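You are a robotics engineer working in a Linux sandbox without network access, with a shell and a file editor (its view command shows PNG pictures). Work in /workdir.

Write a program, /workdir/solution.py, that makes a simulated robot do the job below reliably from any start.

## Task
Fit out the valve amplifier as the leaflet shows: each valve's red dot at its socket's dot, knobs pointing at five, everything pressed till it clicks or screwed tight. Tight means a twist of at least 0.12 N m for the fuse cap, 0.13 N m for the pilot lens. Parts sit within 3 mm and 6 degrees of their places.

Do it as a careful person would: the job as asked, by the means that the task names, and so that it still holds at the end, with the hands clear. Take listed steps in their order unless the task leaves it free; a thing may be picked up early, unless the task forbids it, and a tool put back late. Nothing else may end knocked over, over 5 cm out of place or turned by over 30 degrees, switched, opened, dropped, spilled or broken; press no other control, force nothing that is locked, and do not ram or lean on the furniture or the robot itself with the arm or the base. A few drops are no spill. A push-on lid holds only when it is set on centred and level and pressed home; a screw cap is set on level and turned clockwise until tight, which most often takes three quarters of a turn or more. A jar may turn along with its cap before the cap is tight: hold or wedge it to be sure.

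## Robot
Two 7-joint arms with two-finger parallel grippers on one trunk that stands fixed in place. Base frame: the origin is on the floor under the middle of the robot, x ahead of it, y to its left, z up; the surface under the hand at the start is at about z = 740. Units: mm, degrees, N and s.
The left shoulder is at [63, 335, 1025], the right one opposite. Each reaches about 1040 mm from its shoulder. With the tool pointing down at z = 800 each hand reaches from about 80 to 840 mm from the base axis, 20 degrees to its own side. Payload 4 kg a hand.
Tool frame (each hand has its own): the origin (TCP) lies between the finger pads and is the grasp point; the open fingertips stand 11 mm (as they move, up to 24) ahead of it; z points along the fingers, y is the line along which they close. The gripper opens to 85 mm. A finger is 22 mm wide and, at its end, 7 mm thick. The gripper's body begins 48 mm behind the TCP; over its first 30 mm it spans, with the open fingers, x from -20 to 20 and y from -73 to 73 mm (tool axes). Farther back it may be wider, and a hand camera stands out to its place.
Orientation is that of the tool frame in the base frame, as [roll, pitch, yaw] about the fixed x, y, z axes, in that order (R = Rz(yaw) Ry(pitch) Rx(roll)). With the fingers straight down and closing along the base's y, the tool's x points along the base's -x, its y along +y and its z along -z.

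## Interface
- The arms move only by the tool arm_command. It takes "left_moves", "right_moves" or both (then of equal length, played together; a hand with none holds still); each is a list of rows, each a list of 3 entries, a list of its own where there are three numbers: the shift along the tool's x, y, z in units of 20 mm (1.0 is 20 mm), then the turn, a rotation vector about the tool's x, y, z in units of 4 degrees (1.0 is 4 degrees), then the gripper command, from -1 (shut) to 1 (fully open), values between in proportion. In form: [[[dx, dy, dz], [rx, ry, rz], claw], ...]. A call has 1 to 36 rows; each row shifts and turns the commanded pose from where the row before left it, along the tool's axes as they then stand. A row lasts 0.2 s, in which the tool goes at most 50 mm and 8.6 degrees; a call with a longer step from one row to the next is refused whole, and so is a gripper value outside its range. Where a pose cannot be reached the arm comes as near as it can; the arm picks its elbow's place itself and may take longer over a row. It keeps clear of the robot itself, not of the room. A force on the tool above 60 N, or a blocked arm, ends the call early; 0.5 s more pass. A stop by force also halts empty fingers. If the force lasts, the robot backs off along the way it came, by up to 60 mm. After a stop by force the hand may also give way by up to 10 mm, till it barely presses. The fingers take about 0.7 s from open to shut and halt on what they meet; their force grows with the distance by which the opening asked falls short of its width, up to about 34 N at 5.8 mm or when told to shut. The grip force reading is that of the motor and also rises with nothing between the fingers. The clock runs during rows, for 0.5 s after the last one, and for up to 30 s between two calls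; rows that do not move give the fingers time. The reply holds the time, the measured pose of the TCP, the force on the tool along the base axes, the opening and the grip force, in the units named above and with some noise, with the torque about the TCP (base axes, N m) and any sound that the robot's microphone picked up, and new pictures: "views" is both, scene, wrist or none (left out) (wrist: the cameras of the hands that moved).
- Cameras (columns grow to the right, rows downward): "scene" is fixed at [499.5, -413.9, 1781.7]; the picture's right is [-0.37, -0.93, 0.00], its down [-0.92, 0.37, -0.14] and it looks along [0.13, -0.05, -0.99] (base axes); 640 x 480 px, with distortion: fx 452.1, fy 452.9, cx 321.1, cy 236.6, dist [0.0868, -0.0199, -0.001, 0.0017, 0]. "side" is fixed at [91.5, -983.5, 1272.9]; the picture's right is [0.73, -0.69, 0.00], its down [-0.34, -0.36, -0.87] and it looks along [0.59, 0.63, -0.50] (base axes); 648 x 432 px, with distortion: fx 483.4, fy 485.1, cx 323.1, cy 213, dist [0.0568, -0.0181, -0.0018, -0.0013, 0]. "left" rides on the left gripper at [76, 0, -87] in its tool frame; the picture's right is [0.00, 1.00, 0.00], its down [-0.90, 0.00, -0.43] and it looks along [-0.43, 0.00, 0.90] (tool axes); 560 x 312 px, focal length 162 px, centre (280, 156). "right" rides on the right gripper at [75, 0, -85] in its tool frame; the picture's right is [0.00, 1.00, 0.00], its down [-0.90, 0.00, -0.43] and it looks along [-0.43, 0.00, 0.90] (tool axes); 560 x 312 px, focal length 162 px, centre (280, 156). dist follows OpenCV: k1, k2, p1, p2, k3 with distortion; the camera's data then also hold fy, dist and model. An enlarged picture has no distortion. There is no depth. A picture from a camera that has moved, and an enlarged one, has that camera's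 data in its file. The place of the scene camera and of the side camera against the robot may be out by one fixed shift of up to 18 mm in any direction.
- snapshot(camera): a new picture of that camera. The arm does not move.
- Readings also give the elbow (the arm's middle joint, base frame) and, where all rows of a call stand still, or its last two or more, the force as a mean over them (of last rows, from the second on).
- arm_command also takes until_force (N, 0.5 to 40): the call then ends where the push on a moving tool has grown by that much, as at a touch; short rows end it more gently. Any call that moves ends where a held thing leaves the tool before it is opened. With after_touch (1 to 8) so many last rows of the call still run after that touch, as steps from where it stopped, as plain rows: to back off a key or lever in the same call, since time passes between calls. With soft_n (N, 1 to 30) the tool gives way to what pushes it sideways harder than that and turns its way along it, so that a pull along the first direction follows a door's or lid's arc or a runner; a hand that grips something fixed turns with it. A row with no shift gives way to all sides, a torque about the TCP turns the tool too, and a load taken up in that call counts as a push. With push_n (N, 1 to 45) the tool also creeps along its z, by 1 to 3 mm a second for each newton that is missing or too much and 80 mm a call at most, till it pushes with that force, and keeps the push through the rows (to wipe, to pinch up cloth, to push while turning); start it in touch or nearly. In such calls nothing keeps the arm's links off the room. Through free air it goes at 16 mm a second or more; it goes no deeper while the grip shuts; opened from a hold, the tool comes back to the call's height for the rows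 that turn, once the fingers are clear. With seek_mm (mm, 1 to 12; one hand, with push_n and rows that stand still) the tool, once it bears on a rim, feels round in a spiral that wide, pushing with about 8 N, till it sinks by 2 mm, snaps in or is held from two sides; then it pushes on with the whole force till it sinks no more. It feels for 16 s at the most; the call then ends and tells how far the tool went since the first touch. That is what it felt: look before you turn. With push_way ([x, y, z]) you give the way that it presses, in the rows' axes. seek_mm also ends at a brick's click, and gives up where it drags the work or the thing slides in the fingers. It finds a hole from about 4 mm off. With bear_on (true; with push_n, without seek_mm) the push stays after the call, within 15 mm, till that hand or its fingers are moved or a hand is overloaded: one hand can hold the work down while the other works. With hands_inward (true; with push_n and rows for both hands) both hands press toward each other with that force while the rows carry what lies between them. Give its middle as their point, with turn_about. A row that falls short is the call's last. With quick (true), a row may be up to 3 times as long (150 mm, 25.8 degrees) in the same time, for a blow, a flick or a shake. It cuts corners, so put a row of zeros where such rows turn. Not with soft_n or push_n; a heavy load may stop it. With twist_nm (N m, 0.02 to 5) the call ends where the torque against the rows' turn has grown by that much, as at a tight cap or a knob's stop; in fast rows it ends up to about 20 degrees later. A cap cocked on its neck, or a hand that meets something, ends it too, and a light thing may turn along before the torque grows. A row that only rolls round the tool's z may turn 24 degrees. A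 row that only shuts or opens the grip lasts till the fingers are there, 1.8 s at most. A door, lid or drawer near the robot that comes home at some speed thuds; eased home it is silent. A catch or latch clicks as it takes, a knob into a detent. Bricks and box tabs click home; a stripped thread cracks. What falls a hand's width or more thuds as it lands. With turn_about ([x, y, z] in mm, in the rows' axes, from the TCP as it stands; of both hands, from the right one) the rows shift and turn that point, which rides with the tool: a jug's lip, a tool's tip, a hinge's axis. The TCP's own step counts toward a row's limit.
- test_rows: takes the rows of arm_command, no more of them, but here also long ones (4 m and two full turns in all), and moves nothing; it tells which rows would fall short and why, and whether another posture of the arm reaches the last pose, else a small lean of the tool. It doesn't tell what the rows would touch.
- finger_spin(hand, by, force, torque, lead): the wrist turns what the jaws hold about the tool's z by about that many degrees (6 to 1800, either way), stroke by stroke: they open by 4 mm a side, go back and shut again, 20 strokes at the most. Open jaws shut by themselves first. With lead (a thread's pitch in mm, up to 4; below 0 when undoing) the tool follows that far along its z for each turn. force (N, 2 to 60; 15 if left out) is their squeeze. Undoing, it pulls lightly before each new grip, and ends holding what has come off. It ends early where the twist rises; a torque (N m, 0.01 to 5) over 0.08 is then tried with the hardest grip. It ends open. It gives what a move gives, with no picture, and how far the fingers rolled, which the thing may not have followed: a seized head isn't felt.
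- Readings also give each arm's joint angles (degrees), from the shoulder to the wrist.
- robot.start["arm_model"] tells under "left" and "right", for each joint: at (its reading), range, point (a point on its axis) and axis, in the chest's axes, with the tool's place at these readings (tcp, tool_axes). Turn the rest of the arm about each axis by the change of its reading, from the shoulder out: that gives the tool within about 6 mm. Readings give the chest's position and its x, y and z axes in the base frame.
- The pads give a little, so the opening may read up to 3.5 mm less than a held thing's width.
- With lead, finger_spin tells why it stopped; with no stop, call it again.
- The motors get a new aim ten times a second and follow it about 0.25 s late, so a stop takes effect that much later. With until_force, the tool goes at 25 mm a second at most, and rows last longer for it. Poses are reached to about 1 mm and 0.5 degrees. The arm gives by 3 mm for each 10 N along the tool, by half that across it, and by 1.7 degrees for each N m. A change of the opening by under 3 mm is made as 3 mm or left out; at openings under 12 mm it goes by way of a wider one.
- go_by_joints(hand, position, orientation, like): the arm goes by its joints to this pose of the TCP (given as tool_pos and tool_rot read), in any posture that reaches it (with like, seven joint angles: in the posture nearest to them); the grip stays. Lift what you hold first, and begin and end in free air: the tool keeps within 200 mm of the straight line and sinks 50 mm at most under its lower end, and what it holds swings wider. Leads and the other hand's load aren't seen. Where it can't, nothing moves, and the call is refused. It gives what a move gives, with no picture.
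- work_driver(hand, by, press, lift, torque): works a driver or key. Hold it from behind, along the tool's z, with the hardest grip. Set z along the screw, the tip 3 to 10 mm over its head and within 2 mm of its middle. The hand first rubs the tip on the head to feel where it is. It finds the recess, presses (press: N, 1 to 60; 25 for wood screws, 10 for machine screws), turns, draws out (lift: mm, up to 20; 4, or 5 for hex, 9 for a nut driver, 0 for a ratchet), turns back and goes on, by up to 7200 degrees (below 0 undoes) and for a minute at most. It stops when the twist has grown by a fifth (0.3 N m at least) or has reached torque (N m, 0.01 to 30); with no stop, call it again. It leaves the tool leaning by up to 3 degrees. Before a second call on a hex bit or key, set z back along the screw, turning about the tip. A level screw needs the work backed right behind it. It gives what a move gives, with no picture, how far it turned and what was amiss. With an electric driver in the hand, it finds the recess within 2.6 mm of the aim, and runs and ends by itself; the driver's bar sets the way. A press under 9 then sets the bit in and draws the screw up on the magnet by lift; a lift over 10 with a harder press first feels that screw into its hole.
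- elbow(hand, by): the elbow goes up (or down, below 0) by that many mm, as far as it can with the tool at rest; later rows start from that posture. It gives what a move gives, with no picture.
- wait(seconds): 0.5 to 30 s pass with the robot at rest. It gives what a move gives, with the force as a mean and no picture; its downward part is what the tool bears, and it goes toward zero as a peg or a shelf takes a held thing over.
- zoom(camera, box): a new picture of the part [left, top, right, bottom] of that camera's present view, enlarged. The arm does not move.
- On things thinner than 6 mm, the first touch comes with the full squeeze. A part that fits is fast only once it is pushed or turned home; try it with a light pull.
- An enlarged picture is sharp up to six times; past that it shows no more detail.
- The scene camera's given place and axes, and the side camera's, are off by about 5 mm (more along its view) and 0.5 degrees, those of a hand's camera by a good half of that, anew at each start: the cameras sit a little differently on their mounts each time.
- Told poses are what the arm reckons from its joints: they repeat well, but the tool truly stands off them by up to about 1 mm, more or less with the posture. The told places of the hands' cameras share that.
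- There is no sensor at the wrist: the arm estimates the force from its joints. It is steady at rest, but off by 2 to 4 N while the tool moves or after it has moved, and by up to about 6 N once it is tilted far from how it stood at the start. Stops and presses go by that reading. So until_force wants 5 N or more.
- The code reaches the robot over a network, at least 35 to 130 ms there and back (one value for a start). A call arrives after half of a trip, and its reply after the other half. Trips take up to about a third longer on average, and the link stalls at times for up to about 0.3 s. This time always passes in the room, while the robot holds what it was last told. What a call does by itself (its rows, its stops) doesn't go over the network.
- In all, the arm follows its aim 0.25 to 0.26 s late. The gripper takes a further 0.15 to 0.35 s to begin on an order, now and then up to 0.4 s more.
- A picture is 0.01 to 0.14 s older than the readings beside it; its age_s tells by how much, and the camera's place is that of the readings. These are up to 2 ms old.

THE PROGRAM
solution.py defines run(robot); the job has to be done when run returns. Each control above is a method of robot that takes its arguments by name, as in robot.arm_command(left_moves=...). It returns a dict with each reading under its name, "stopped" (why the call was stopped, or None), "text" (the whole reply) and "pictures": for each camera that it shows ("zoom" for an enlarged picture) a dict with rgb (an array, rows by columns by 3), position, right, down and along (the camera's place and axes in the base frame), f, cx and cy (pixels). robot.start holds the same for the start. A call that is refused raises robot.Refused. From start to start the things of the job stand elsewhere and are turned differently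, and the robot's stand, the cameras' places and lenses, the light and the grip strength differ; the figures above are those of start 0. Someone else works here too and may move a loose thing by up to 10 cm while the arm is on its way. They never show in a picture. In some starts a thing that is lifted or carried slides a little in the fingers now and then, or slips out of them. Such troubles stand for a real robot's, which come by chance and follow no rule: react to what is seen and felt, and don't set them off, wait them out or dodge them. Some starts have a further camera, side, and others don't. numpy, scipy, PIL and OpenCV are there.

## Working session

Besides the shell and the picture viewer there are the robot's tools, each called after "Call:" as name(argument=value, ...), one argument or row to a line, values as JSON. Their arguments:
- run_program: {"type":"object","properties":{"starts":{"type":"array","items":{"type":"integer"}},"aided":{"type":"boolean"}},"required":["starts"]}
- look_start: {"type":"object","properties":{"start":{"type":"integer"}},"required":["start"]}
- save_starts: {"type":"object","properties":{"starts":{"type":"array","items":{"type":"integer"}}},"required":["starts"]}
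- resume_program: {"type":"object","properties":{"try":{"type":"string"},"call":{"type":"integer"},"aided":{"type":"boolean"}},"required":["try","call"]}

Start 0 reads:
clock: 0.0
left_tool_pos: [543.5, -0.8, 1084.9]
left_tool_rot: [-180.0, -0.1, -179.9]
left_force: [0.0, 0.0, 0.0]
left_wrist_torque: [0.0, 0.0, 0.0]
left_width: 85.1
left_finger_force: 0.0
left_joint angles: [32.2, 41.2, -6.0, 39.3, 3.9, 99.6, 143.8]
left_elbow: [297.2, 187.0, 1341.9]
right_tool_pos: [383.8, -543.6, 1063.1]
right_tool_rot: [180.0, 0.0, 180.0]
right_force: [0.0, 0.0, 0.0]
right_wrist_torque: [0.0, 0.0, 0.0]
right_width: 85.1
right_finger_force: 0.0
right_joint angles: [-9.3, 11.4, 30.3, 91.8, -5.9, 78.4, -139.8]
right_elbow: [144.0, -350.1, 1437.0]
chest position: [-0.1, -0.2, 1024.9]
chest axes: [[1.0, 0.0004, 0.0], [-0.0004, 1.0, 0.0], [0.0, 0.0, 1.0]]
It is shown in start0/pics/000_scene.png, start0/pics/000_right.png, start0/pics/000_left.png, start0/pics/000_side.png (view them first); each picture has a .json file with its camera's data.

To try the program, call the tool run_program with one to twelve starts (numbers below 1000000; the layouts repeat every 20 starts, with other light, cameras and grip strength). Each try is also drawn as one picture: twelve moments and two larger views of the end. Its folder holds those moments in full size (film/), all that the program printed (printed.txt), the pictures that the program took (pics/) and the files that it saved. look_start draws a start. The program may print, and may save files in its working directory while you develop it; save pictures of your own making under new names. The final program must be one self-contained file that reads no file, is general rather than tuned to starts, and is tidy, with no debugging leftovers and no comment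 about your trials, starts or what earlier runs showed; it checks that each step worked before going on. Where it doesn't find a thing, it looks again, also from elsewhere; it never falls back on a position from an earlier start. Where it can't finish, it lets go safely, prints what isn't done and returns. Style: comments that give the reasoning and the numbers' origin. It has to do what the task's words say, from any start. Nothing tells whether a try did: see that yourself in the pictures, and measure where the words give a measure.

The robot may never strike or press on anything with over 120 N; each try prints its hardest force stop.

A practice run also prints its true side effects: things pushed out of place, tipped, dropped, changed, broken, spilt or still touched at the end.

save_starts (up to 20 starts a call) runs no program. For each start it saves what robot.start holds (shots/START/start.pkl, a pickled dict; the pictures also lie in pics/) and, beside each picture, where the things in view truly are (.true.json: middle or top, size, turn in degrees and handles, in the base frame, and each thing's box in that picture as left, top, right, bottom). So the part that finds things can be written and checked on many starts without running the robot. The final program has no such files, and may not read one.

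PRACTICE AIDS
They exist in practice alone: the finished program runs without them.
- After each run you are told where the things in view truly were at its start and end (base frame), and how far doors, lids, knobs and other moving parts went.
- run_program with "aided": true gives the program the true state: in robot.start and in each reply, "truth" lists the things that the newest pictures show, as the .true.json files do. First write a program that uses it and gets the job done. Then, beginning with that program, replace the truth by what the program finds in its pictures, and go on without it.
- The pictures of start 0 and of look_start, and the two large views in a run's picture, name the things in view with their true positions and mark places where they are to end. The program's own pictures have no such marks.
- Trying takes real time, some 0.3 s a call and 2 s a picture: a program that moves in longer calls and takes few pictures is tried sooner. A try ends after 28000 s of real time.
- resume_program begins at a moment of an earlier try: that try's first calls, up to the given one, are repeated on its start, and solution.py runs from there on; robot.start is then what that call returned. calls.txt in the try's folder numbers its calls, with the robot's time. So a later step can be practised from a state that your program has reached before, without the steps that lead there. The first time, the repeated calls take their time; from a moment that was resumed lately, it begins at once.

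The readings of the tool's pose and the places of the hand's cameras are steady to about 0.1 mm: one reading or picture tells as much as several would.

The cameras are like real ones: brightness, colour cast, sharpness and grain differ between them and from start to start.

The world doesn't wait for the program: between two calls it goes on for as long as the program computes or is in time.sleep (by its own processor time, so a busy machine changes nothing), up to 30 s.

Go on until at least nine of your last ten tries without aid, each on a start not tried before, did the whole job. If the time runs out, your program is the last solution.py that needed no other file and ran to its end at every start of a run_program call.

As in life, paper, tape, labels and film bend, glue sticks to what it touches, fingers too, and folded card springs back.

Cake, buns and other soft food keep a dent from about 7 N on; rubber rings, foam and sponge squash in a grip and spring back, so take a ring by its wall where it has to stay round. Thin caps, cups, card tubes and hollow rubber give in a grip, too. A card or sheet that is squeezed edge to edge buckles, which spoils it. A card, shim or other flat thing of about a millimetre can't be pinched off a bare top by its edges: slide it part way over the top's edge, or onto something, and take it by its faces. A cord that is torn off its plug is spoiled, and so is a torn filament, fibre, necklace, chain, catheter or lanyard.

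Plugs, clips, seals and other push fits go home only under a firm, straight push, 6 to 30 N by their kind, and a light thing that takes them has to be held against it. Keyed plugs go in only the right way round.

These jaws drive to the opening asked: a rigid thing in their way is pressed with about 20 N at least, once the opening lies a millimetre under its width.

```bash
cd /workdir; ls -laR . | head -100; cat start0/pics/*.json; nproc; free -g; python3 -c "import cv2, numpy, scipy; print(cv2.__version__, numpy.__version__, scipy.__version__)"
```

```text
.:
total 16
drwxr-xr-x  4 agent agent 4096 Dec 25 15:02 .
drwxr-xr-x 22 root  root  4096 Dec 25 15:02 ..
drwxr-xr-x  2 agent agent 4096 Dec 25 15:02 pics
drwxr-xr-x  3 agent agent 4096 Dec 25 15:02 start0

./pics:
total 8
drwxr-xr-x 2 agent agent 4096 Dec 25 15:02 .
drwxr-xr-x 4 agent agent 4096 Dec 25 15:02 ..

./start0:
total 12
drwxr-xr-x 3 agent agent 4096 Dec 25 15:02 .
drwxr-xr-x 4 agent agent 4096 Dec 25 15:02 ..
drwxr-xr-x 2 agent agent 4096 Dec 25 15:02 pics

./start0/pics:
total 1416
drwxr-xr-x 2 agent agent   4096 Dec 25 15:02 .
drwxr-xr-x 3 agent agent   4096 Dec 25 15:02 ..
-rw-r--r-- 1 agent agent    193 Jan  1  1970 000_left.json
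-rw-r--r-- 1 agent agent 258823 Jan  1  1970 000_left.png
-rw-r--r-- 1 agent agent    196 Jan  1  1970 000_right.json
-rw-r--r-- 1 agent agent 272596 Jan  1  1970 000_right.png
-rw-r--r-- 1 agent agent    275 Jan  1  1970 000_scene.json
-rw-r--r-- 1 agent agent 404022 Jan  1  1970 000_scene.png
-rw-r--r-- 1 agent agent    276 Jan  1  1970 000_side.json
-rw-r--r-- 1 agent agent 481243 Jan  1  1970 000_side.png
{"position": [467.0, -0.9, 1171.9], "right": [-0.0035, 1.0, -0.0013], "down": [0.9026, 0.0037, 0.4305], "along": [0.4305, 0.0003, -0.9026], "f": 162.0, "cx": 280.0, "cy": 156.0, "age_s": 0.095}{"position": [308.4, -543.8, 1147.6], "right": [-0.0011, 1.0, -0.0007], "down": [0.9023, 0.0012, 0.4312], "along": [0.4312, -0.0001, -0.9023], "f": 162.0, "cx": 280.0, "cy": 156.0, "age_s": 0.072}{"position": [499.5, -413.9, 1781.7], "right": [-0.3687, -0.9295, 0.0], "down": [-0.921, 0.3654, -0.1351], "along": [0.1256, -0.0498, -0.9908], "f": 452.1, "cx": 321.1, "cy": 236.6, "fy": 452.9, "dist": [0.0868, -0.0199, -0.001, 0.0017, 0], "model": "radial", "age_s": 0.073}{"position": [91.5, -983.5, 1272.9], "right": [0.7274, -0.6862, 0.0], "down": [-0.3425, -0.3631, -0.8665], "along": [0.5946, 0.6303, -0.4991], "f": 483.4, "cx": 323.1, "cy": 213.0, "fy": 485.1, "dist": [0.0568, -0.0181, -0.0018, -0.0013, 0], "model": "radial", "age_s": 0.084}2
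               total        used        free      shared  buff/cache   available
Mem:               3           0           3           0           0           3
Swap:              0           0           0
4.12.0 2.3.5 1.16.1
```

View /workdir/start0/pics/000_scene.png

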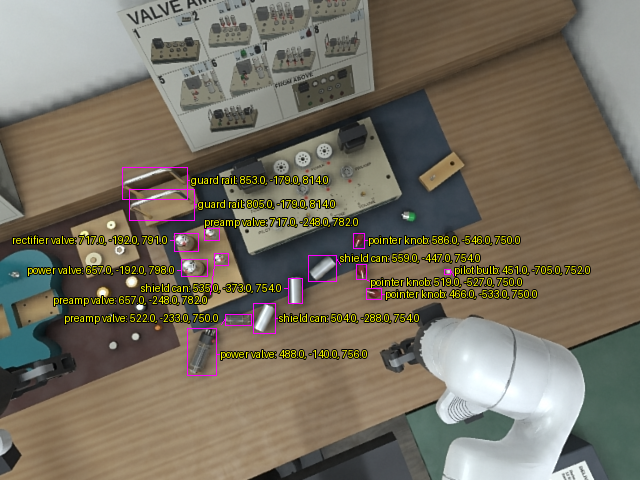

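View /workdir/start0/pics/000_right.png

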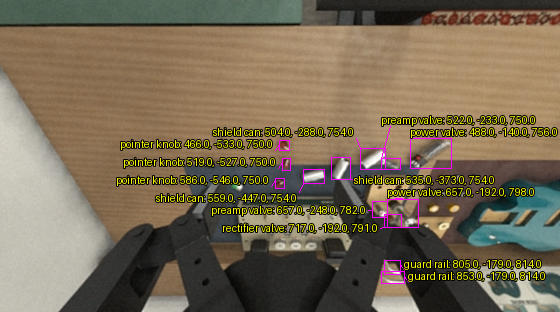

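View /workdir/start0/pics/000_left.png

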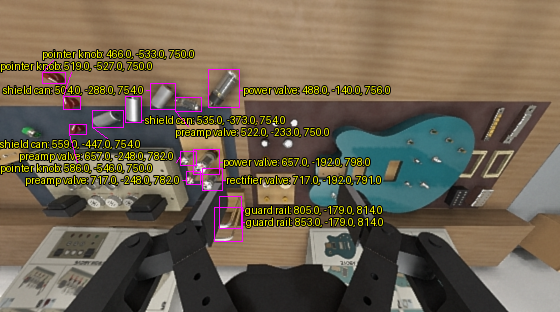

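View /workdir/start0/pics/000_side.png

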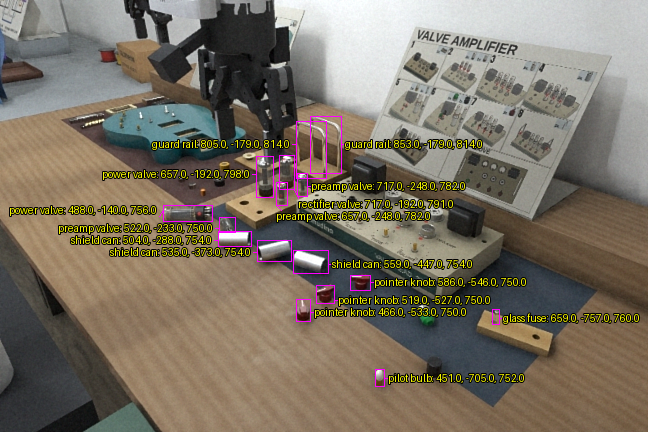

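Call:
save_starts(
  starts=[0,1,2,3,4,5,6,7,8,9,10,11,12,13,14,15,16,17,18,19],
)

```text
shots/0: start.pkl, pics/000_scene.true.json, pics/000_right.true.json, pics/000_left.true.json, pics/000_side.true.json
shots/1: start.pkl, pics/000_scene.true.json, pics/000_right.true.json, pics/000_left.true.json, pics/000_side.true.json
shots/2: start.pkl, pics/000_scene.true.json, pics/000_right.true.json, pics/000_left.true.json, pics/000_side.true.json
shots/3: start.pkl, pics/000_scene.true.json, pics/000_right.true.json, pics/000_left.true.json, pics/000_side.true.json
shots/4: start.pkl, pics/000_scene.true.json, pics/000_right.true.json, pics/000_left.true.json, pics/000_side.true.json
shots/5: start.pkl, pics/000_scene.true.json, pics/000_right.true.json, pics/000_left.true.json, pics/000_side.true.json
shots/6: start.pkl, pics/000_scene.true.json, pics/000_right.true.json, pics/000_left.true.json, pics/000_side.true.json
shots/7: start.pkl, pics/000_scene.true.json, pics/000_right.true.json, pics/000_left.true.json, pics/000_side.true.json
shots/8: start.pkl, pics/000_scene.true.json, pics/000_right.true.json, pics/000_left.true.json, pics/000_side.true.json
shots/9: start.pkl, pics/000_scene.true.json, pics/000_right.true.json, pics/000_left.true.json, pics/000_side.true.json
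shots/10: start.pkl, pics/000_scene.true.json, pics/000_right.true.json, pics/000_left.true.json, pics/000_side.true.json
shots/11: start.pkl, pics/000_scene.true.json, pics/000_right.true.json, pics/000_left.true.json, pics/000_side.true.json
shots/12: start.pkl, pics/000_scene.true.json, pics/000_right.true.json, pics/000_left.true.json, pics/000_side.true.json
shots/13: start.pkl, pics/000_scene.true.json, pics/000_right.true.json, pics/000_left.true.json, pics/000_side.true.json
shots/14: start.pkl, pics/000_scene.true.json, pics/000_right.true.json, pics/000_left.true.json, pics/000_side.true.json
shots/15: start.pkl, pics/000_scene.true.json, pics/000_right.true.json, pics/000_left.true.json, pics/000_side.true.json
shots/16: start.pkl, pics/000_scene.true.json, pics/000_right.true.json, pics/000_left.true.json, pics/000_side.true.json
shots/17: start.pkl, pics/000_scene.true.json, pics/000_right.true.json, pics/000_left.true.json, pics/000_side.true.json
shots/18: start.pkl, pics/000_scene.true.json, pics/000_right.true.json, pics/000_left.true.json, pics/000_side.true.json
shots/19: start.pkl, pics/000_scene.true.json, pics/000_right.true.json, pics/000_left.true.json, pics/000_side.true.json
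```

```bash
cd /workdir; ls -R shots/0 shots/1; for f in shots/0/pics/*.true.json; do echo $f; cat $f; echo; done; python3 -c "
import pickle
s=pickle.load(open('shots/0/start.pkl','rb'))
for k,v in s.items():
    if k=='pictures':
        for c,p in v.items(): print(c,{a:(b.shape if hasattr(b,'shape') and a=='rgb' else b) for a,b in p.items()})
    else: print(k,repr(v))
"
```

```text
shots/0:
pics
start.pkl

shots/0/pics:
000_left.json
000_left.png
000_left.true.json
000_right.json
000_right.png
000_right.true.json
000_scene.json
000_scene.png
000_scene.true.json
000_side.json
000_side.png
000_side.true.json

shots/1:
pics
start.pkl

shots/1/pics:
000_left.json
000_left.png
000_left.true.json
000_right.json
000_right.png
000_right.true.json
000_scene.json
000_scene.png
000_scene.true.json
000_side.json
000_side.png
000_side.true.json
shots/0/pics/000_left.true.json
{"time_s": 0.0, "things": [{"name": "glass fuse", "centre": [659.0, -757.0, 760.0], "size": [6.0, 6.0, 32.0], "yaw": -74.0, "tilt": 0, "foot_top_z": [744.0, 776.0]}, {"name": "pilot bulb", "centre": [451.0, -705.0, 752.0], "size": [10.0, 10.0, 25.0], "yaw": -8.0, "tilt": 0, "foot_top_z": [740.0, 765.0]}, {"name": "guard rail", "centre": [805.0, -179.0, 814.0], "size": [8.0, 105.0, 140.0], "yaw": 0.0, "tilt": 0, "foot_top_z": [744.0, 884.0], "box": [219, 196, 241, 228]}, {"name": "guard rail", "centre": [853.0, -179.0, 814.0], "size": [8.0, 105.0, 140.0], "yaw": 0.0, "tilt": 0, "foot_top_z": [744.0, 884.0], "box": [214, 207, 242, 241]}, {"name": "rectifier valve", "centre": [717.0, -192.0, 791.0], "size": [33.0, 33.0, 86.0], "yaw": -65.0, "tilt": 0, "foot_top_z": [747.0, 834.0], "box": [202, 168, 222, 190]}, {"name": "power valve", "centre": [657.0, -192.0, 798.0], "size": [33.0, 33.0, 100.0], "yaw": -130.0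, "tilt": 0, "foot_top_z": [747.0, 848.0], "box": [193, 149, 219, 174]}, {"name": "power valve", "centre": [488.0, -140.0, 756.0], "size": [33.0, 33.0, 100.0], "yaw": 52.0, "tilt": 92, "foot_top_z": [733.0, 779.0], "box": [208, 69, 239, 107]}, {"name": "preamp valve", "centre": [717.0, -248.0, 782.0], "size": [21.0, 21.0, 56.0], "yaw": -120.0, "tilt": 0, "foot_top_z": [753.0, 810.0], "box": [186, 171, 200, 184]}, {"name": "shield can", "centre": [535.0, -373.0, 754.0], "size": [29.0, 29.0, 56.0], "yaw": -19.0, "tilt": 90, "foot_top_z": [740.0, 769.0], "box": [125, 96, 141, 122]}, {"name": "preamp valve", "centre": [657.0, -248.0, 782.0], "size": [21.0, 21.0, 56.0], "yaw": -45.0, "tilt": 0, "foot_top_z": [753.0, 810.0], "box": [180, 151, 196, 165]}, {"name": "shield can", "centre": [504.0, -288.0, 754.0], "size": [29.0, 29.0, 56.0], "yaw": 133.0, "tilt": 90, "foot_top_z": [740.0, 769.0], "box": [150, 83, 175, 109]}, {"name": "preamp valve", "centre": [522.0, -233.0, 750.0], "size": [21.0, 21.0, 56.0], "yaw": 163.0, "tilt": 91, "foot_top_z": [736.0, 764.0], "box": [175, 97, 201, 111]}, {"name": "shield can", "centre": [559.0, -447.0, 754.0], "size": [29.0, 29.0, 56.0], "yaw": 109.0, "tilt": 90, "foot_top_z": [740.0, 769.0], "box": [92, 110, 123, 127]}, {"name": "pointer knob", "centre": [519.0, -527.0, 750.0], "size": [22.0, 32.0, 21.0], "yaw": 77.0, "tilt": 0, "foot_top_z": [740.0, 761.0], "box": [63, 96, 80, 109]}, {"name": "pointer knob", "centre": [586.0, -546.0, 750.0], "size": [22.0, 32.0, 21.0], "yaw": 45.0, "tilt": 0, "foot_top_z": [740.0, 761.0], "box": [69, 124, 86, 134]}, {"name": "pointer knob", "centre": [466.0, -533.0, 750.0], "size": [22.0, 32.0, 21.0], "yaw": -35.0, "tilt": 0, "foot_top_z": [740.0, 761.0], "box": [42, 72, 65, 83]}]}
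shots/0/pics/000_right.true.json
{"time_s": 0.0, "things": [{"name": "glass fuse", "centre": [659.0, -757.0, 760.0], "size": [6.0, 6.0, 32.0], "yaw": -74.0, "tilt": 0, "foot_top_z": [744.0, 776.0]}, {"name": "pilot bulb", "centre": [451.0, -705.0, 752.0], "size": [10.0, 10.0, 25.0], "yaw": -8.0, "tilt": 0, "foot_top_z": [740.0, 765.0]}, {"name": "guard rail", "centre": [805.0, -179.0, 814.0], "size": [8.0, 105.0, 140.0], "yaw": 0.0, "tilt": 0, "foot_top_z": [744.0, 884.0], "box": [384, 260, 400, 274]}, {"name": "guard rail", "centre": [853.0, -179.0, 814.0], "size": [8.0, 105.0, 140.0], "yaw": 0.0, "tilt": 0, "foot_top_z": [744.0, 884.0], "box": [381, 271, 404, 283]}, {"name": "rectifier valve", "centre": [717.0, -192.0, 791.0], "size": [33.0, 33.0, 86.0], "yaw": -65.0, "tilt": 0, "foot_top_z": [747.0, 834.0], "box": [384, 214, 401, 227]}, {"name": "power valve", "centre": [657.0, -192.0, 798.0], "size": [33.0, 33.0, 100.0], "yaw": -130.0, "tilt": 0, "foot_top_z": [747.0, 848.0], "box": [387, 199, 418, 227]}, {"name": "power valve", "centre": [488.0, -140.0, 756.0], "size": [33.0, 33.0, 100.0], "yaw": 52.0, "tilt": 92, "foot_top_z": [733.0, 779.0], "box": [410, 138, 451, 168]}, {"name": "preamp valve", "centre": [717.0, -248.0, 782.0], "size": [21.0, 21.0, 56.0], "yaw": -120.0, "tilt": 0, "foot_top_z": [753.0, 810.0]}, {"name": "shield can", "centre": [535.0, -373.0, 754.0], "size": [29.0, 29.0, 56.0], "yaw": -19.0, "tilt": 90, "foot_top_z": [740.0, 769.0], "box": [331, 157, 350, 179]}, {"name": "preamp valve", "centre": [657.0, -248.0, 782.0], "size": [21.0, 21.0, 56.0], "yaw": -45.0, "tilt": 0, "foot_top_z": [753.0, 810.0], "box": [372, 201, 387, 217]}, {"name": "shield can", "centre": [504.0, -288.0, 754.0], "size": [29.0, 29.0, 56.0], "yaw": 133.0, "tilt": 90, "foot_top_z":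 [740.0, 769.0], "box": [360, 148, 385, 169]}, {"name": "preamp valve", "centre": [522.0, -233.0, 750.0], "size": [21.0, 21.0, 56.0], "yaw": 163.0, "tilt": 91, "foot_top_z": [736.0, 764.0], "box": [381, 158, 400, 169]}, {"name": "shield can", "centre": [559.0, -447.0, 754.0], "size": [29.0, 29.0, 56.0], "yaw": 109.0, "tilt": 90, "foot_top_z": [740.0, 769.0], "box": [303, 169, 324, 183]}, {"name": "pointer knob", "centre": [519.0, -527.0, 750.0], "size": [22.0, 32.0, 21.0], "yaw": 77.0, "tilt": 0, "foot_top_z": [740.0, 761.0], "box": [282, 158, 290, 170]}, {"name": "pointer knob", "centre": [586.0, -546.0, 750.0], "size": [22.0, 32.0, 21.0], "yaw": 45.0, "tilt": 0, "foot_top_z": [740.0, 761.0], "box": [275, 178, 284, 188]}, {"name": "pointer knob", "centre": [466.0, -533.0, 750.0], "size": [22.0, 32.0, 21.0], "yaw": -35.0, "tilt": 0, "foot_top_z": [740.0, 761.0], "box": [279, 140, 289, 150]}]}
shots/0/pics/000_scene.true.json
{"time_s": 0.0, "things": [{"name": "glass fuse", "centre": [659.0, -757.0, 760.0], "size": [6.0, 6.0, 32.0], "yaw": -74.0, "tilt": 0, "foot_top_z": [744.0, 776.0]}, {"name": "pilot bulb", "centre": [451.0, -705.0, 752.0], "size": [10.0, 10.0, 25.0], "yaw": -8.0, "tilt": 0, "foot_top_z": [740.0, 765.0], "box": [444, 269, 450, 274]}, {"name": "guard rail", "centre": [805.0, -179.0, 814.0], "size": [8.0, 105.0, 140.0], "yaw": 0.0, "tilt": 0, "foot_top_z": [744.0, 884.0], "box": [129, 189, 194, 220]}, {"name": "guard rail", "centre": [853.0, -179.0, 814.0], "size": [8.0, 105.0, 140.0], "yaw": 0.0, "tilt": 0, "foot_top_z": [744.0, 884.0], "box": [122, 167, 187, 199]}, {"name": "rectifier valve", "centre": [717.0, -192.0, 791.0], "size": [33.0, 33.0, 86.0], "yaw": -65.0, "tilt": 0, "foot_top_z": [747.0, 834.0], "box": [174, 233, 198, 251]}, {"name": "power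 valve", "centre": [657.0, -192.0, 798.0], "size": [33.0, 33.0, 100.0], "yaw": -130.0, "tilt": 0, "foot_top_z": [747.0, 848.0], "box": [181, 259, 207, 276]}, {"name": "power valve", "centre": [488.0, -140.0, 756.0], "size": [33.0, 33.0, 100.0], "yaw": 52.0, "tilt": 92, "foot_top_z": [733.0, 779.0], "box": [187, 328, 216, 375]}, {"name": "preamp valve", "centre": [717.0, -248.0, 782.0], "size": [21.0, 21.0, 56.0], "yaw": -120.0, "tilt": 0, "foot_top_z": [753.0, 810.0], "box": [204, 228, 219, 240]}, {"name": "shield can", "centre": [535.0, -373.0, 754.0], "size": [29.0, 29.0, 56.0], "yaw": -19.0, "tilt": 90, "foot_top_z": [740.0, 769.0], "box": [288, 278, 302, 303]}, {"name": "preamp valve", "centre": [657.0, -248.0, 782.0], "size": [21.0, 21.0, 56.0], "yaw": -45.0, "tilt": 0, "foot_top_z": [753.0, 810.0], "box": [214, 253, 228, 265]}, {"name": "shield can", "centre": [504.0, -288.0, 754.0], "size": [29.0, 29.0, 56.0], "yaw": 133.0, "tilt": 90, "foot_top_z": [740.0, 769.0], "box": [253, 303, 275, 333]}, {"name": "preamp valve", "centre": [522.0, -233.0, 750.0], "size": [21.0, 21.0, 56.0], "yaw": 163.0, "tilt": 91, "foot_top_z": [736.0, 764.0], "box": [225, 314, 251, 325]}, {"name": "shield can", "centre": [559.0, -447.0, 754.0], "size": [29.0, 29.0, 56.0], "yaw": 109.0, "tilt": 90, "foot_top_z": [740.0, 769.0], "box": [308, 255, 336, 281]}, {"name": "pointer knob", "centre": [519.0, -527.0, 750.0], "size": [22.0, 32.0, 21.0], "yaw": 77.0, "tilt": 0, "foot_top_z": [740.0, 761.0], "box": [356, 264, 366, 279]}, {"name": "pointer knob", "centre": [586.0, -546.0, 750.0], "size": [22.0, 32.0, 21.0], "yaw": 45.0, "tilt": 0, "foot_top_z": [740.0, 761.0], "box": [353, 233, 364, 248]}, {"name": "pointer knob", "centre": [466.0, -533.0, 750.0], "size": [22.0, 32.0, 21.0], "yaw": -35.0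, "tilt": 0, "foot_top_z": [740.0, 761.0], "box": [366, 288, 381, 299]}]}
shots/0/pics/000_side.true.json
{"time_s": 0.0, "things": [{"name": "glass fuse", "centre": [659.0, -757.0, 760.0], "size": [6.0, 6.0, 32.0], "yaw": -74.0, "tilt": 0, "foot_top_z": [744.0, 776.0], "box": [492, 309, 499, 324]}, {"name": "pilot bulb", "centre": [451.0, -705.0, 752.0], "size": [10.0, 10.0, 25.0], "yaw": -8.0, "tilt": 0, "foot_top_z": [740.0, 765.0], "box": [375, 369, 384, 386]}, {"name": "guard rail", "centre": [805.0, -179.0, 814.0], "size": [8.0, 105.0, 140.0], "yaw": 0.0, "tilt": 0, "foot_top_z": [744.0, 884.0], "box": [296, 121, 326, 178]}, {"name": "guard rail", "centre": [853.0, -179.0, 814.0], "size": [8.0, 105.0, 140.0], "yaw": 0.0, "tilt": 0, "foot_top_z": [744.0, 884.0], "box": [310, 116, 341, 173]}, {"name": "rectifier valve", "centre": [717.0, -192.0, 791.0], "size": [33.0, 33.0, 86.0], "yaw": -65.0, "tilt": 0, "foot_top_z": [747.0, 834.0], "box": [279, 155, 294, 189]}, {"name": "power valve", "centre": [657.0, -192.0, 798.0], "size": [33.0, 33.0, 100.0], "yaw": -130.0, "tilt": 0, "foot_top_z": [747.0, 848.0], "box": [256, 156, 273, 197]}, {"name": "power valve", "centre": [488.0, -140.0, 756.0], "size": [33.0, 33.0, 100.0], "yaw": 52.0, "tilt": 92, "foot_top_z": [733.0, 779.0], "box": [163, 205, 212, 221]}, {"name": "preamp valve", "centre": [717.0, -248.0, 782.0], "size": [21.0, 21.0, 56.0], "yaw": -120.0, "tilt": 0, "foot_top_z": [753.0, 810.0], "box": [297, 173, 307, 196]}, {"name": "shield can", "centre": [535.0, -373.0, 754.0], "size": [29.0, 29.0, 56.0], "yaw": -19.0, "tilt": 90, "foot_top_z": [740.0, 769.0], "box": [257, 240, 291, 261]}, {"name": "preamp valve", "centre": [657.0, -248.0, 782.0], "size": [21.0, 21.0, 56.0], "yaw": -45.0, "tilt": 0, "foot_top_z": [753.0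, 810.0], "box": [276, 182, 287, 205]}, {"name": "shield can", "centre": [504.0, -288.0, 754.0], "size": [29.0, 29.0, 56.0], "yaw": 133.0, "tilt": 90, "foot_top_z": [740.0, 769.0], "box": [218, 231, 251, 246]}, {"name": "preamp valve", "centre": [522.0, -233.0, 750.0], "size": [21.0, 21.0, 56.0], "yaw": 163.0, "tilt": 91, "foot_top_z": [736.0, 764.0], "box": [219, 217, 235, 232]}, {"name": "shield can", "centre": [559.0, -447.0, 754.0], "size": [29.0, 29.0, 56.0], "yaw": 109.0, "tilt": 90, "foot_top_z": [740.0, 769.0], "box": [293, 250, 328, 273]}, {"name": "pointer knob", "centre": [519.0, -527.0, 750.0], "size": [22.0, 32.0, 21.0], "yaw": 77.0, "tilt": 0, "foot_top_z": [740.0, 761.0], "box": [316, 285, 334, 303]}, {"name": "pointer knob", "centre": [586.0, -546.0, 750.0], "size": [22.0, 32.0, 21.0], "yaw": 45.0, "tilt": 0, "foot_top_z": [740.0, 761.0], "box": [350, 275, 370, 290]}, {"name": "pointer knob", "centre": [466.0, -533.0, 750.0], "size": [22.0, 32.0, 21.0], "yaw": -35.0, "tilt": 0, "foot_top_z": [740.0, 761.0], "box": [296, 299, 310, 321]}]}
stopped None
text 'clock: 0.0\nleft_tool_pos: [543.5, -0.8, 1084.9]\nleft_tool_rot: [-180.0, -0.1, -179.9]\nleft_force: [0.0, 0.0, 0.0]\nleft_wrist_torque: [0.0, 0.0, 0.0]\nleft_width: 85.1\nleft_finger_force: 0.0\nleft_joint angles: [32.2, 41.2, -6.0, 39.3, 3.9, 99.6, 143.8]\nleft_elbow: [297.2, 187.0, 1341.9]\nright_tool_pos: [383.8, -543.6, 1063.1]\nright_tool_rot: [180.0, 0.0, 180.0]\nright_force: [0.0, 0.0, 0.0]\nright_wrist_torque: [0.0, 0.0, 0.0]\nright_width: 85.1\nright_finger_force: 0.0\nright_joint angles: [-9.3, 11.4, 30.3, 91.8, -5.9, 78.4, -139.8]\nright_elbow: [144.0, -350.1, 1437.0]\nchest position: [-0.1, -0.2, 1024.9]\nchest axes: [[1.0, 0.0004, 0.0], [-0.0004, 1.0, 0.0], [0.0, 0.0, 1.0]]'
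clock 0.0
left_tool_pos [543.5, -0.8, 1084.9]
left_tool_rot [-180.0, -0.1, -179.9]
left_force [0.0, 0.0, 0.0]
left_wrist_torque [0.0, 0.0, 0.0]
left_width 85.1
left_finger_force 0.0
left_joint angles [32.2, 41.2, -6.0, 39.3, 3.9, 99.6, 143.8]
left_elbow [297.2, 187.0, 1341.9]
right_tool_pos [383.8, -543.6, 1063.1]
right_tool_rot [180.0, 0.0, 180.0]
right_force [0.0, 0.0, 0.0]
right_wrist_torque [0.0, 0.0, 0.0]
right_width 85.1
right_finger_force 0.0
right_joint angles [-9.3, 11.4, 30.3, 91.8, -5.9, 78.4, -139.8]
right_elbow [144.0, -350.1, 1437.0]
chest position [-0.1, -0.2, 1024.9]
chest axes [[1.0, 0.0004, 0.0], [-0.0004, 1.0, 0.0], [0.0, 0.0, 1.0]]
scene {'position': array([ 499.5, -413.9, 1781.7]), 'right': array([-0.3687, -0.9295,  0.    ]), 'down': array([-0.921 ,  0.3654, -0.1351]), 'along': array([ 0.1256, -0.0498, -0.9908]), 'f': 452.1, 'cx': 321.1, 'cy': 236.6, 'fy': 452.9, 'dist': array([ 0.0868, -0.0199, -0.001 ,  0.0017,  0.    ]), 'model': 'radial', 'age_s': 0.073, 'rgb': (480, 640, 3)}
right {'position': array([ 308.4, -543.8, 1147.6]), 'right': array([-1.1e-03,  1.0e+00, -7.0e-04]), 'down': array([0.9023, 0.0012, 0.4312]), 'along': array([ 4.312e-01, -1.000e-04, -9.023e-01]), 'f': 162.0, 'cx': 280.0, 'cy': 156.0, 'age_s': 0.072, 'rgb': (312, 560, 3)}
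left {'position': array([ 4.6700e+02, -9.0000e-01,  1.1719e+03]), 'right': array([-0.0035,  1.    , -0.0013]), 'down': array([0.9026, 0.0037, 0.4305]), 'along': array([ 4.305e-01,  3.000e-04, -9.026e-01]), 'f': 162.0, 'cx': 280.0, 'cy': 156.0, 'age_s': 0.095, 'rgb': (312, 560, 3)}
side {'position': array([  91.5, -983.5, 1272.9]), 'right': array([ 0.7274, -0.6862,  0.    ]), 'down': array([-0.3425, -0.3631, -0.8665]), 'along': array([ 0.5946,  0.6303, -0.4991]), 'f': 483.4, 'cx': 323.1, 'cy': 213.0, 'fy': 485.1, 'dist': array([ 0.0568, -0.0181, -0.0018, -0.0013,  0.    ]), 'model': 'radial', 'age_s': 0.084, 'rgb': (432, 648, 3)}
arm_model {'left': {'at': [32.21, 41.21, -5.98, 39.33, 3.92, 99.61, 143.82], 'range': [[-175.0, 175.0], [-126.0, 126.0], [-175.0, 175.0], [2.0, 145.0], [-175.0, 175.0], [-117.0, 117.0], [-175.0, 175.0]], 'point': [[60.0, 330.0, -128.4], [62.9, 334.5, 0.0], [183.5, 266.1, 158.3], [297.0, 187.1, 317.0], [459.4, 61.1, 352.2], [543.7, -0.5, 369.8], [543.5, -0.8, 202.4]], 'axis': [[0.0, 0.0, -1.0], [0.533, 0.8461, 0.0], [0.5574, -0.3511, 0.7523], [0.5964, 0.7998, -0.0686], [0.7972, -0.5802, 0.1667], [0.5886, 0.8084, -0.0011], [-0.0009, -0.0008, -1.0]], 'slides': [False, False, False, False, False, False, False], 'tcp': [543.3, -0.9, 60.3], 'tool_axes': [[-1.0, -0.0022, 0.0009], [-0.0022, 1.0, -0.0008], [-0.0009, -0.0008, -1.0]]}, 'right': {'at': [-9.25, 11.42, 30.32, 91.77, -5.85, 78.41, -139.75], 'range': [[-175.0, 175.0], [-126.0, 126.0], [-175.0, 175.0], [2.0, 145.0], [-175.0, 175.0], [-117.0, 117.0], [-175.0, 175.0]], 'point': [[60.0, -330.0, -128.4], [59.1, -335.3, 0.0], [99.2, -348.3, 206.2], [144.4, -350.1, 411.8], [304.2, -477.1, 369.2], [383.5, -544.0, 347.9], [383.6, -543.9, 180.5]], 'axis': [[0.0, 0.0, 1.0], [0.1608, 0.987, 0.0], [-0.1955,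 0.0318, -0.9802], [0.6272, 0.7724, -0.1], [-0.7475, 0.633, 0.2011], [0.6462, 0.7631, -0.0001], [0.0001, 0.0, 1.0]], 'slides': [False, False, False, False, False, False, False], 'tcp': [383.5, -543.9, 38.4], 'tool_axes': [[-1.0, 0.0002, 0.0001], [0.0002, 1.0, 0.0], [-0.0001, 0.0, -1.0]]}}
```

```bash
cd /workdir; mkdir -p v; python3 -c "
import pickle,cv2,numpy as np
ims=[]
for i in range(20):
    s=pickle.load(open(f'shots/{i}/start.pkl','rb'))
    p=s['pictures']
    print(i,list(p), s['left_tool_pos'],s['right_tool_pos'],s['chest position'],s['chest axes'][0])
    print('    ',[(c,p[c]['position'].tolist(),p[c]['f'],p[c]['rgb'].shape) for c in p])
    im=p['scene']['rgb'][:,:,::-1].copy()
    im=cv2.resize(im,(640,480))
    cv2.putText(im,str(i),(10,30),0,1,(0,0,255),2)
    ims.append(im)
for k in range(0,20,6):
    g=ims[k:k+6]
    while len(g)<6: g.append(np.zeros_like(ims[0]))
    cv2.imwrite(f'v/sc{k}.png',np.vstack([np.hstack(g[:3]),np.hstack(g[3:])]))
"
```

```text
0 ['scene', 'right', 'left', 'side'] [543.5, -0.8, 1084.9] [383.8, -543.6, 1063.1] [-0.1, -0.2, 1024.9] [1.0, 0.0004, 0.0]
     [('scene', [499.5, -413.9, 1781.7], 452.1, (480, 640, 3)), ('right', [308.4, -543.8, 1147.6], 162.0, (312, 560, 3)), ('left', [467.0, -0.9, 1171.9], 162.0, (312, 560, 3)), ('side', [91.5, -983.5, 1272.9], 483.4, (432, 648, 3))]
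1 ['scene', 'right', 'left', 'side'] [454.0, -67.6, 1106.0] [433.6, -492.3, 1091.9] [0.0, -0.1, 1024.7] [1.0, 0.0, 0.0]
     [('scene', [464.3, -498.2, 1839.7], 441.4, (480, 640, 3)), ('right', [357.5, -492.3, 1178.4], 162.0, (312, 560, 3)), ('left', [378.0, -67.3, 1192.6], 162.0, (312, 560, 3)), ('side', [391.5, 423.3, 1199.0], 558.2, (432, 648, 3))]
2 ['scene', 'right', 'left', 'side'] [375.3, -32.5, 1011.3] [440.1, -548.8, 1076.3] [-0.1, 0.1, 1024.7] [1.0, 0.0004, 0.0]
     [('scene', [431.6, -632.6, 1824.7], 499.8, (480, 640, 3)), ('right', [363.9, -548.7, 1162.6], 162.0, (312, 560, 3)), ('left', [299.1, -32.5, 1097.6], 162.0, (312, 560, 3)), ('side', [-30.3, 163.7, 1171.1], 557.1, (432, 648, 3))]
3 ['scene', 'right', 'left', 'side'] [373.5, -44.6, 1015.3] [346.5, -510.2, 1019.6] [-0.1, 0.1, 1024.8] [1.0, 0.0004, 0.0]
     [('scene', [490.2, -366.2, 1775.9], 421.5, (480, 640, 3)), ('right', [269.8, -510.0, 1105.5], 162.0, (312, 560, 3)), ('left', [297.4, -44.7, 1101.7], 162.0, (312, 560, 3)), ('side', [-2.4, -969.1, 1055.4], 515.7, (432, 648, 3))]
4 ['scene', 'right', 'left', 'side'] [376.3, -9.0, 1022.7] [465.2, -494.7, 1096.6] [-0.2, -0.0, 1024.9] [1.0, 0.0, 0.0]
     [('scene', [844.4, -498.3, 2175.0], 641.3, (480, 640, 3)), ('right', [388.8, -494.9, 1183.1], 162.0, (312, 560, 3)), ('left', [300.0, -9.3, 1109.3], 162.0, (312, 560, 3)), ('side', [383.2, 415.5, 1200.6], 577.2, (432, 648, 3))]
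5 ['scene', 'right', 'left', 'side'] [374.0, -43.1, 985.5] [354.1, -514.0, 1092.6] [-0.1, 0.1, 1024.7] [1.0, 0.0, 0.0]
     [('scene', [263.6, -10.7, 2091.3], 641.3, (480, 640, 3)), ('right', [277.9, -513.9, 1178.8], 162.0, (312, 560, 3)), ('left', [297.4, -42.8, 1072.0], 162.0, (312, 560, 3)), ('side', [431.2, 468.9, 1084.8], 577.2, (432, 648, 3))]
6 ['scene', 'right', 'left', 'side'] [543.3, -9.4, 1083.3] [363.2, -463.2, 1006.7] [0.1, -0.1, 1024.8] [1.0, 0.0004, 0.0]
     [('scene', [434.1, -511.3, 1797.2], 468.9, (480, 640, 3)), ('right', [286.4, -463.3, 1092.7], 162.0, (312, 560, 3)), ('left', [466.8, -10.0, 1169.8], 162.0, (312, 560, 3)), ('side', [51.3, -1064.6, 1175.6], 494.5, (432, 648, 3))]
7 ['scene', 'right', 'left', 'side'] [542.8, -18.5, 1079.7] [375.7, -581.4, 1085.3] [0.0, 0.0, 1024.8] [1.0, 0.0004, 0.0]
     [('scene', [456.1, -376.5, 1816.5], 432.2, (480, 640, 3)), ('right', [299.0, -581.4, 1171.4], 162.0, (312, 560, 3)), ('left', [466.5, -18.5, 1166.1], 162.0, (312, 560, 3)), ('side', [344.5, 420.8, 1161.8], 577.2, (432, 648, 3))]
8 ['scene', 'right', 'left', 'side'] [533.2, -105.2, 1005.9] [421.0, -465.1, 1090.9] [0.0, -0.0, 1024.7] [1.0, 0.0, 0.0]
     [('scene', [446.6, -814.2, 1818.1], 496.4, (480, 640, 3)), ('right', [345.0, -464.5, 1176.9], 162.0, (312, 560, 3)), ('left', [456.6, -105.1, 1092.7], 162.0, (312, 560, 3)), ('side', [451.2, 471.6, 1086.3], 566.2, (432, 648, 3))]
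9 ['scene', 'right', 'left', 'side'] [533.7, -101.8, 1007.2] [456.4, -624.0, 1057.3] [-0.0, 0.0, 1025.0] [1.0, 0.0, 0.0]
     [('scene', [414.8, -384.3, 1757.8], 482.3, (480, 640, 3)), ('right', [380.3, -623.6, 1143.3], 162.0, (312, 560, 3)), ('left', [457.1, -101.6, 1094.0], 162.0, (312, 560, 3)), ('side', [388.9, 396.5, 1080.7], 577.2, (432, 648, 3))]
10 ['scene', 'right', 'left', 'side'] [454.4, -71.2, 1062.1] [409.3, -473.9, 1058.8] [-0.0, -0.1, 1024.8] [1.0, 0.0004, 0.0]
     [('scene', [467.8, -539.5, 1827.2], 444.4, (480, 640, 3)), ('right', [333.2, -473.7, 1144.8], 162.0, (312, 560, 3)), ('left', [377.8, -70.9, 1148.6], 162.0, (312, 560, 3)), ('side', [265.1, 688.3, 1370.5], 577.2, (432, 648, 3))]
11 ['scene', 'right', 'left', 'side'] [519.0, 450.5, 1026.5] [441.0, -536.3, 1051.9] [0.0, -0.2, 1024.9] [1.0, 0.0004, 0.0]
     [('scene', [315.2, 96.2, 2003.9], 641.3, (480, 640, 3)), ('right', [364.5, -536.3, 1138.1], 162.0, (312, 560, 3)), ('left', [442.7, 450.8, 1113.0], 162.0, (312, 560, 3)), ('side', [6.1, 749.7, 1178.5], 577.2, (432, 648, 3))]
12 ['scene', 'right', 'left', 'side'] [375.6, -22.7, 1094.8] [506.2, -556.7, 1006.3] [0.1, 0.0, 1024.6] [1.0, 0.0004, 0.0]
     [('scene', [810.3, -560.6, 2181.1], 606.1, (480, 640, 3)), ('right', [430.3, -556.6, 1092.0], 162.0, (312, 560, 3)), ('left', [298.6, -22.7, 1181.3], 162.0, (312, 560, 3)), ('side', [461.3, 140.3, 1637.7], 478.8, (432, 648, 3))]
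13 ['scene', 'right', 'left', 'side'] [541.4, -50.0, 1082.9] [450.2, -602.8, 1037.6] [0.0, 0.1, 1024.9] [1.0, 0.0, 0.0]
     [('scene', [479.6, -289.8, 1781.1], 331.1, (480, 640, 3)), ('right', [373.4, -602.7, 1123.2], 162.0, (312, 560, 3)), ('left', [464.8, -50.0, 1169.1], 162.0, (312, 560, 3)), ('side', [386.0, 388.0, 1210.7], 535.5, (432, 648, 3))]
14 ['scene', 'right', 'left', 'side'] [541.9, -37.4, 1093.9] [427.2, -628.1, 1019.0] [-0.2, -0.2, 1024.7] [1.0, 0.0, 0.0]
     [('scene', [481.9, -193.1, 1780.3], 500.0, (480, 640, 3)), ('right', [351.2, -627.7, 1104.9], 162.0, (312, 560, 3)), ('left', [465.7, -37.1, 1180.3], 162.0, (312, 560, 3)), ('side', [33.2, -1053.7, 1274.2], 492.8, (432, 648, 3))]
15 ['scene', 'right', 'left', 'side'] [375.3, -29.9, 1035.1] [366.8, -557.1, 1051.9] [-0.2, 0.1, 1024.8] [1.0, 0.0, 0.0]
     [('scene', [486.0, -730.4, 1731.6], 429.8, (480, 640, 3)), ('right', [290.8, -557.0, 1137.8], 162.0, (312, 560, 3)), ('left', [299.1, -29.9, 1121.4], 162.0, (312, 560, 3)), ('side', [-219.1, 433.8, 1346.6], 577.2, (432, 648, 3))]
16 ['scene', 'right', 'left', 'side'] [375.8, -16.0, 1049.5] [357.7, -526.8, 1035.7] [-0.2, -0.1, 1024.8] [1.0, 0.0, 0.0]
     [('scene', [316.4, -175.2, 1765.7], 452.6, (480, 640, 3)), ('right', [281.3, -526.4, 1121.8], 162.0, (312, 560, 3)), ('left', [299.2, -15.8, 1136.2], 162.0, (312, 560, 3)), ('side', [-7.5, 209.9, 1249.7], 536.0, (432, 648, 3))]
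17 ['scene', 'right', 'left', 'side'] [541.9, -50.1, 1064.4] [403.9, -479.7, 1115.4] [0.0, -0.1, 1024.8] [1.0, 0.0004, 0.0]
     [('scene', [458.9, -502.3, 1795.7], 458.7, (480, 640, 3)), ('right', [327.3, -479.4, 1201.3], 162.0, (312, 560, 3)), ('left', [465.3, -50.2, 1150.5], 162.0, (312, 560, 3)), ('side', [356.0, 401.4, 1169.5], 577.2, (432, 648, 3))]
18 ['scene', 'right', 'left', 'side'] [452.4, -83.0, 1086.6] [383.8, -522.2, 1082.0] [-0.1, -0.0, 1024.7] [1.0, 0.0004, 0.0]
     [('scene', [435.2, -583.2, 1801.0], 540.3, (480, 640, 3)), ('right', [307.5, -522.0, 1168.3], 162.0, (312, 560, 3)), ('left', [376.2, -82.7, 1173.1], 162.0, (312, 560, 3)), ('side', [17.0, -1026.2, 1295.8], 510.1, (432, 648, 3))]
19 ['scene', 'right', 'left', 'side'] [518.8, 450.4, 1056.9] [405.6, -478.1, 1085.3] [0.0, 0.0, 1024.7] [1.0, 0.0004, 0.0]
     [('scene', [286.7, 106.8, 2014.3], 641.3, (480, 640, 3)), ('right', [329.4, -477.9, 1171.3], 162.0, (312, 560, 3)), ('left', [442.8, 450.5, 1143.1], 162.0, (312, 560, 3)), ('side', [257.1, 887.2, 1168.2], 577.2, (432, 648, 3))]
```

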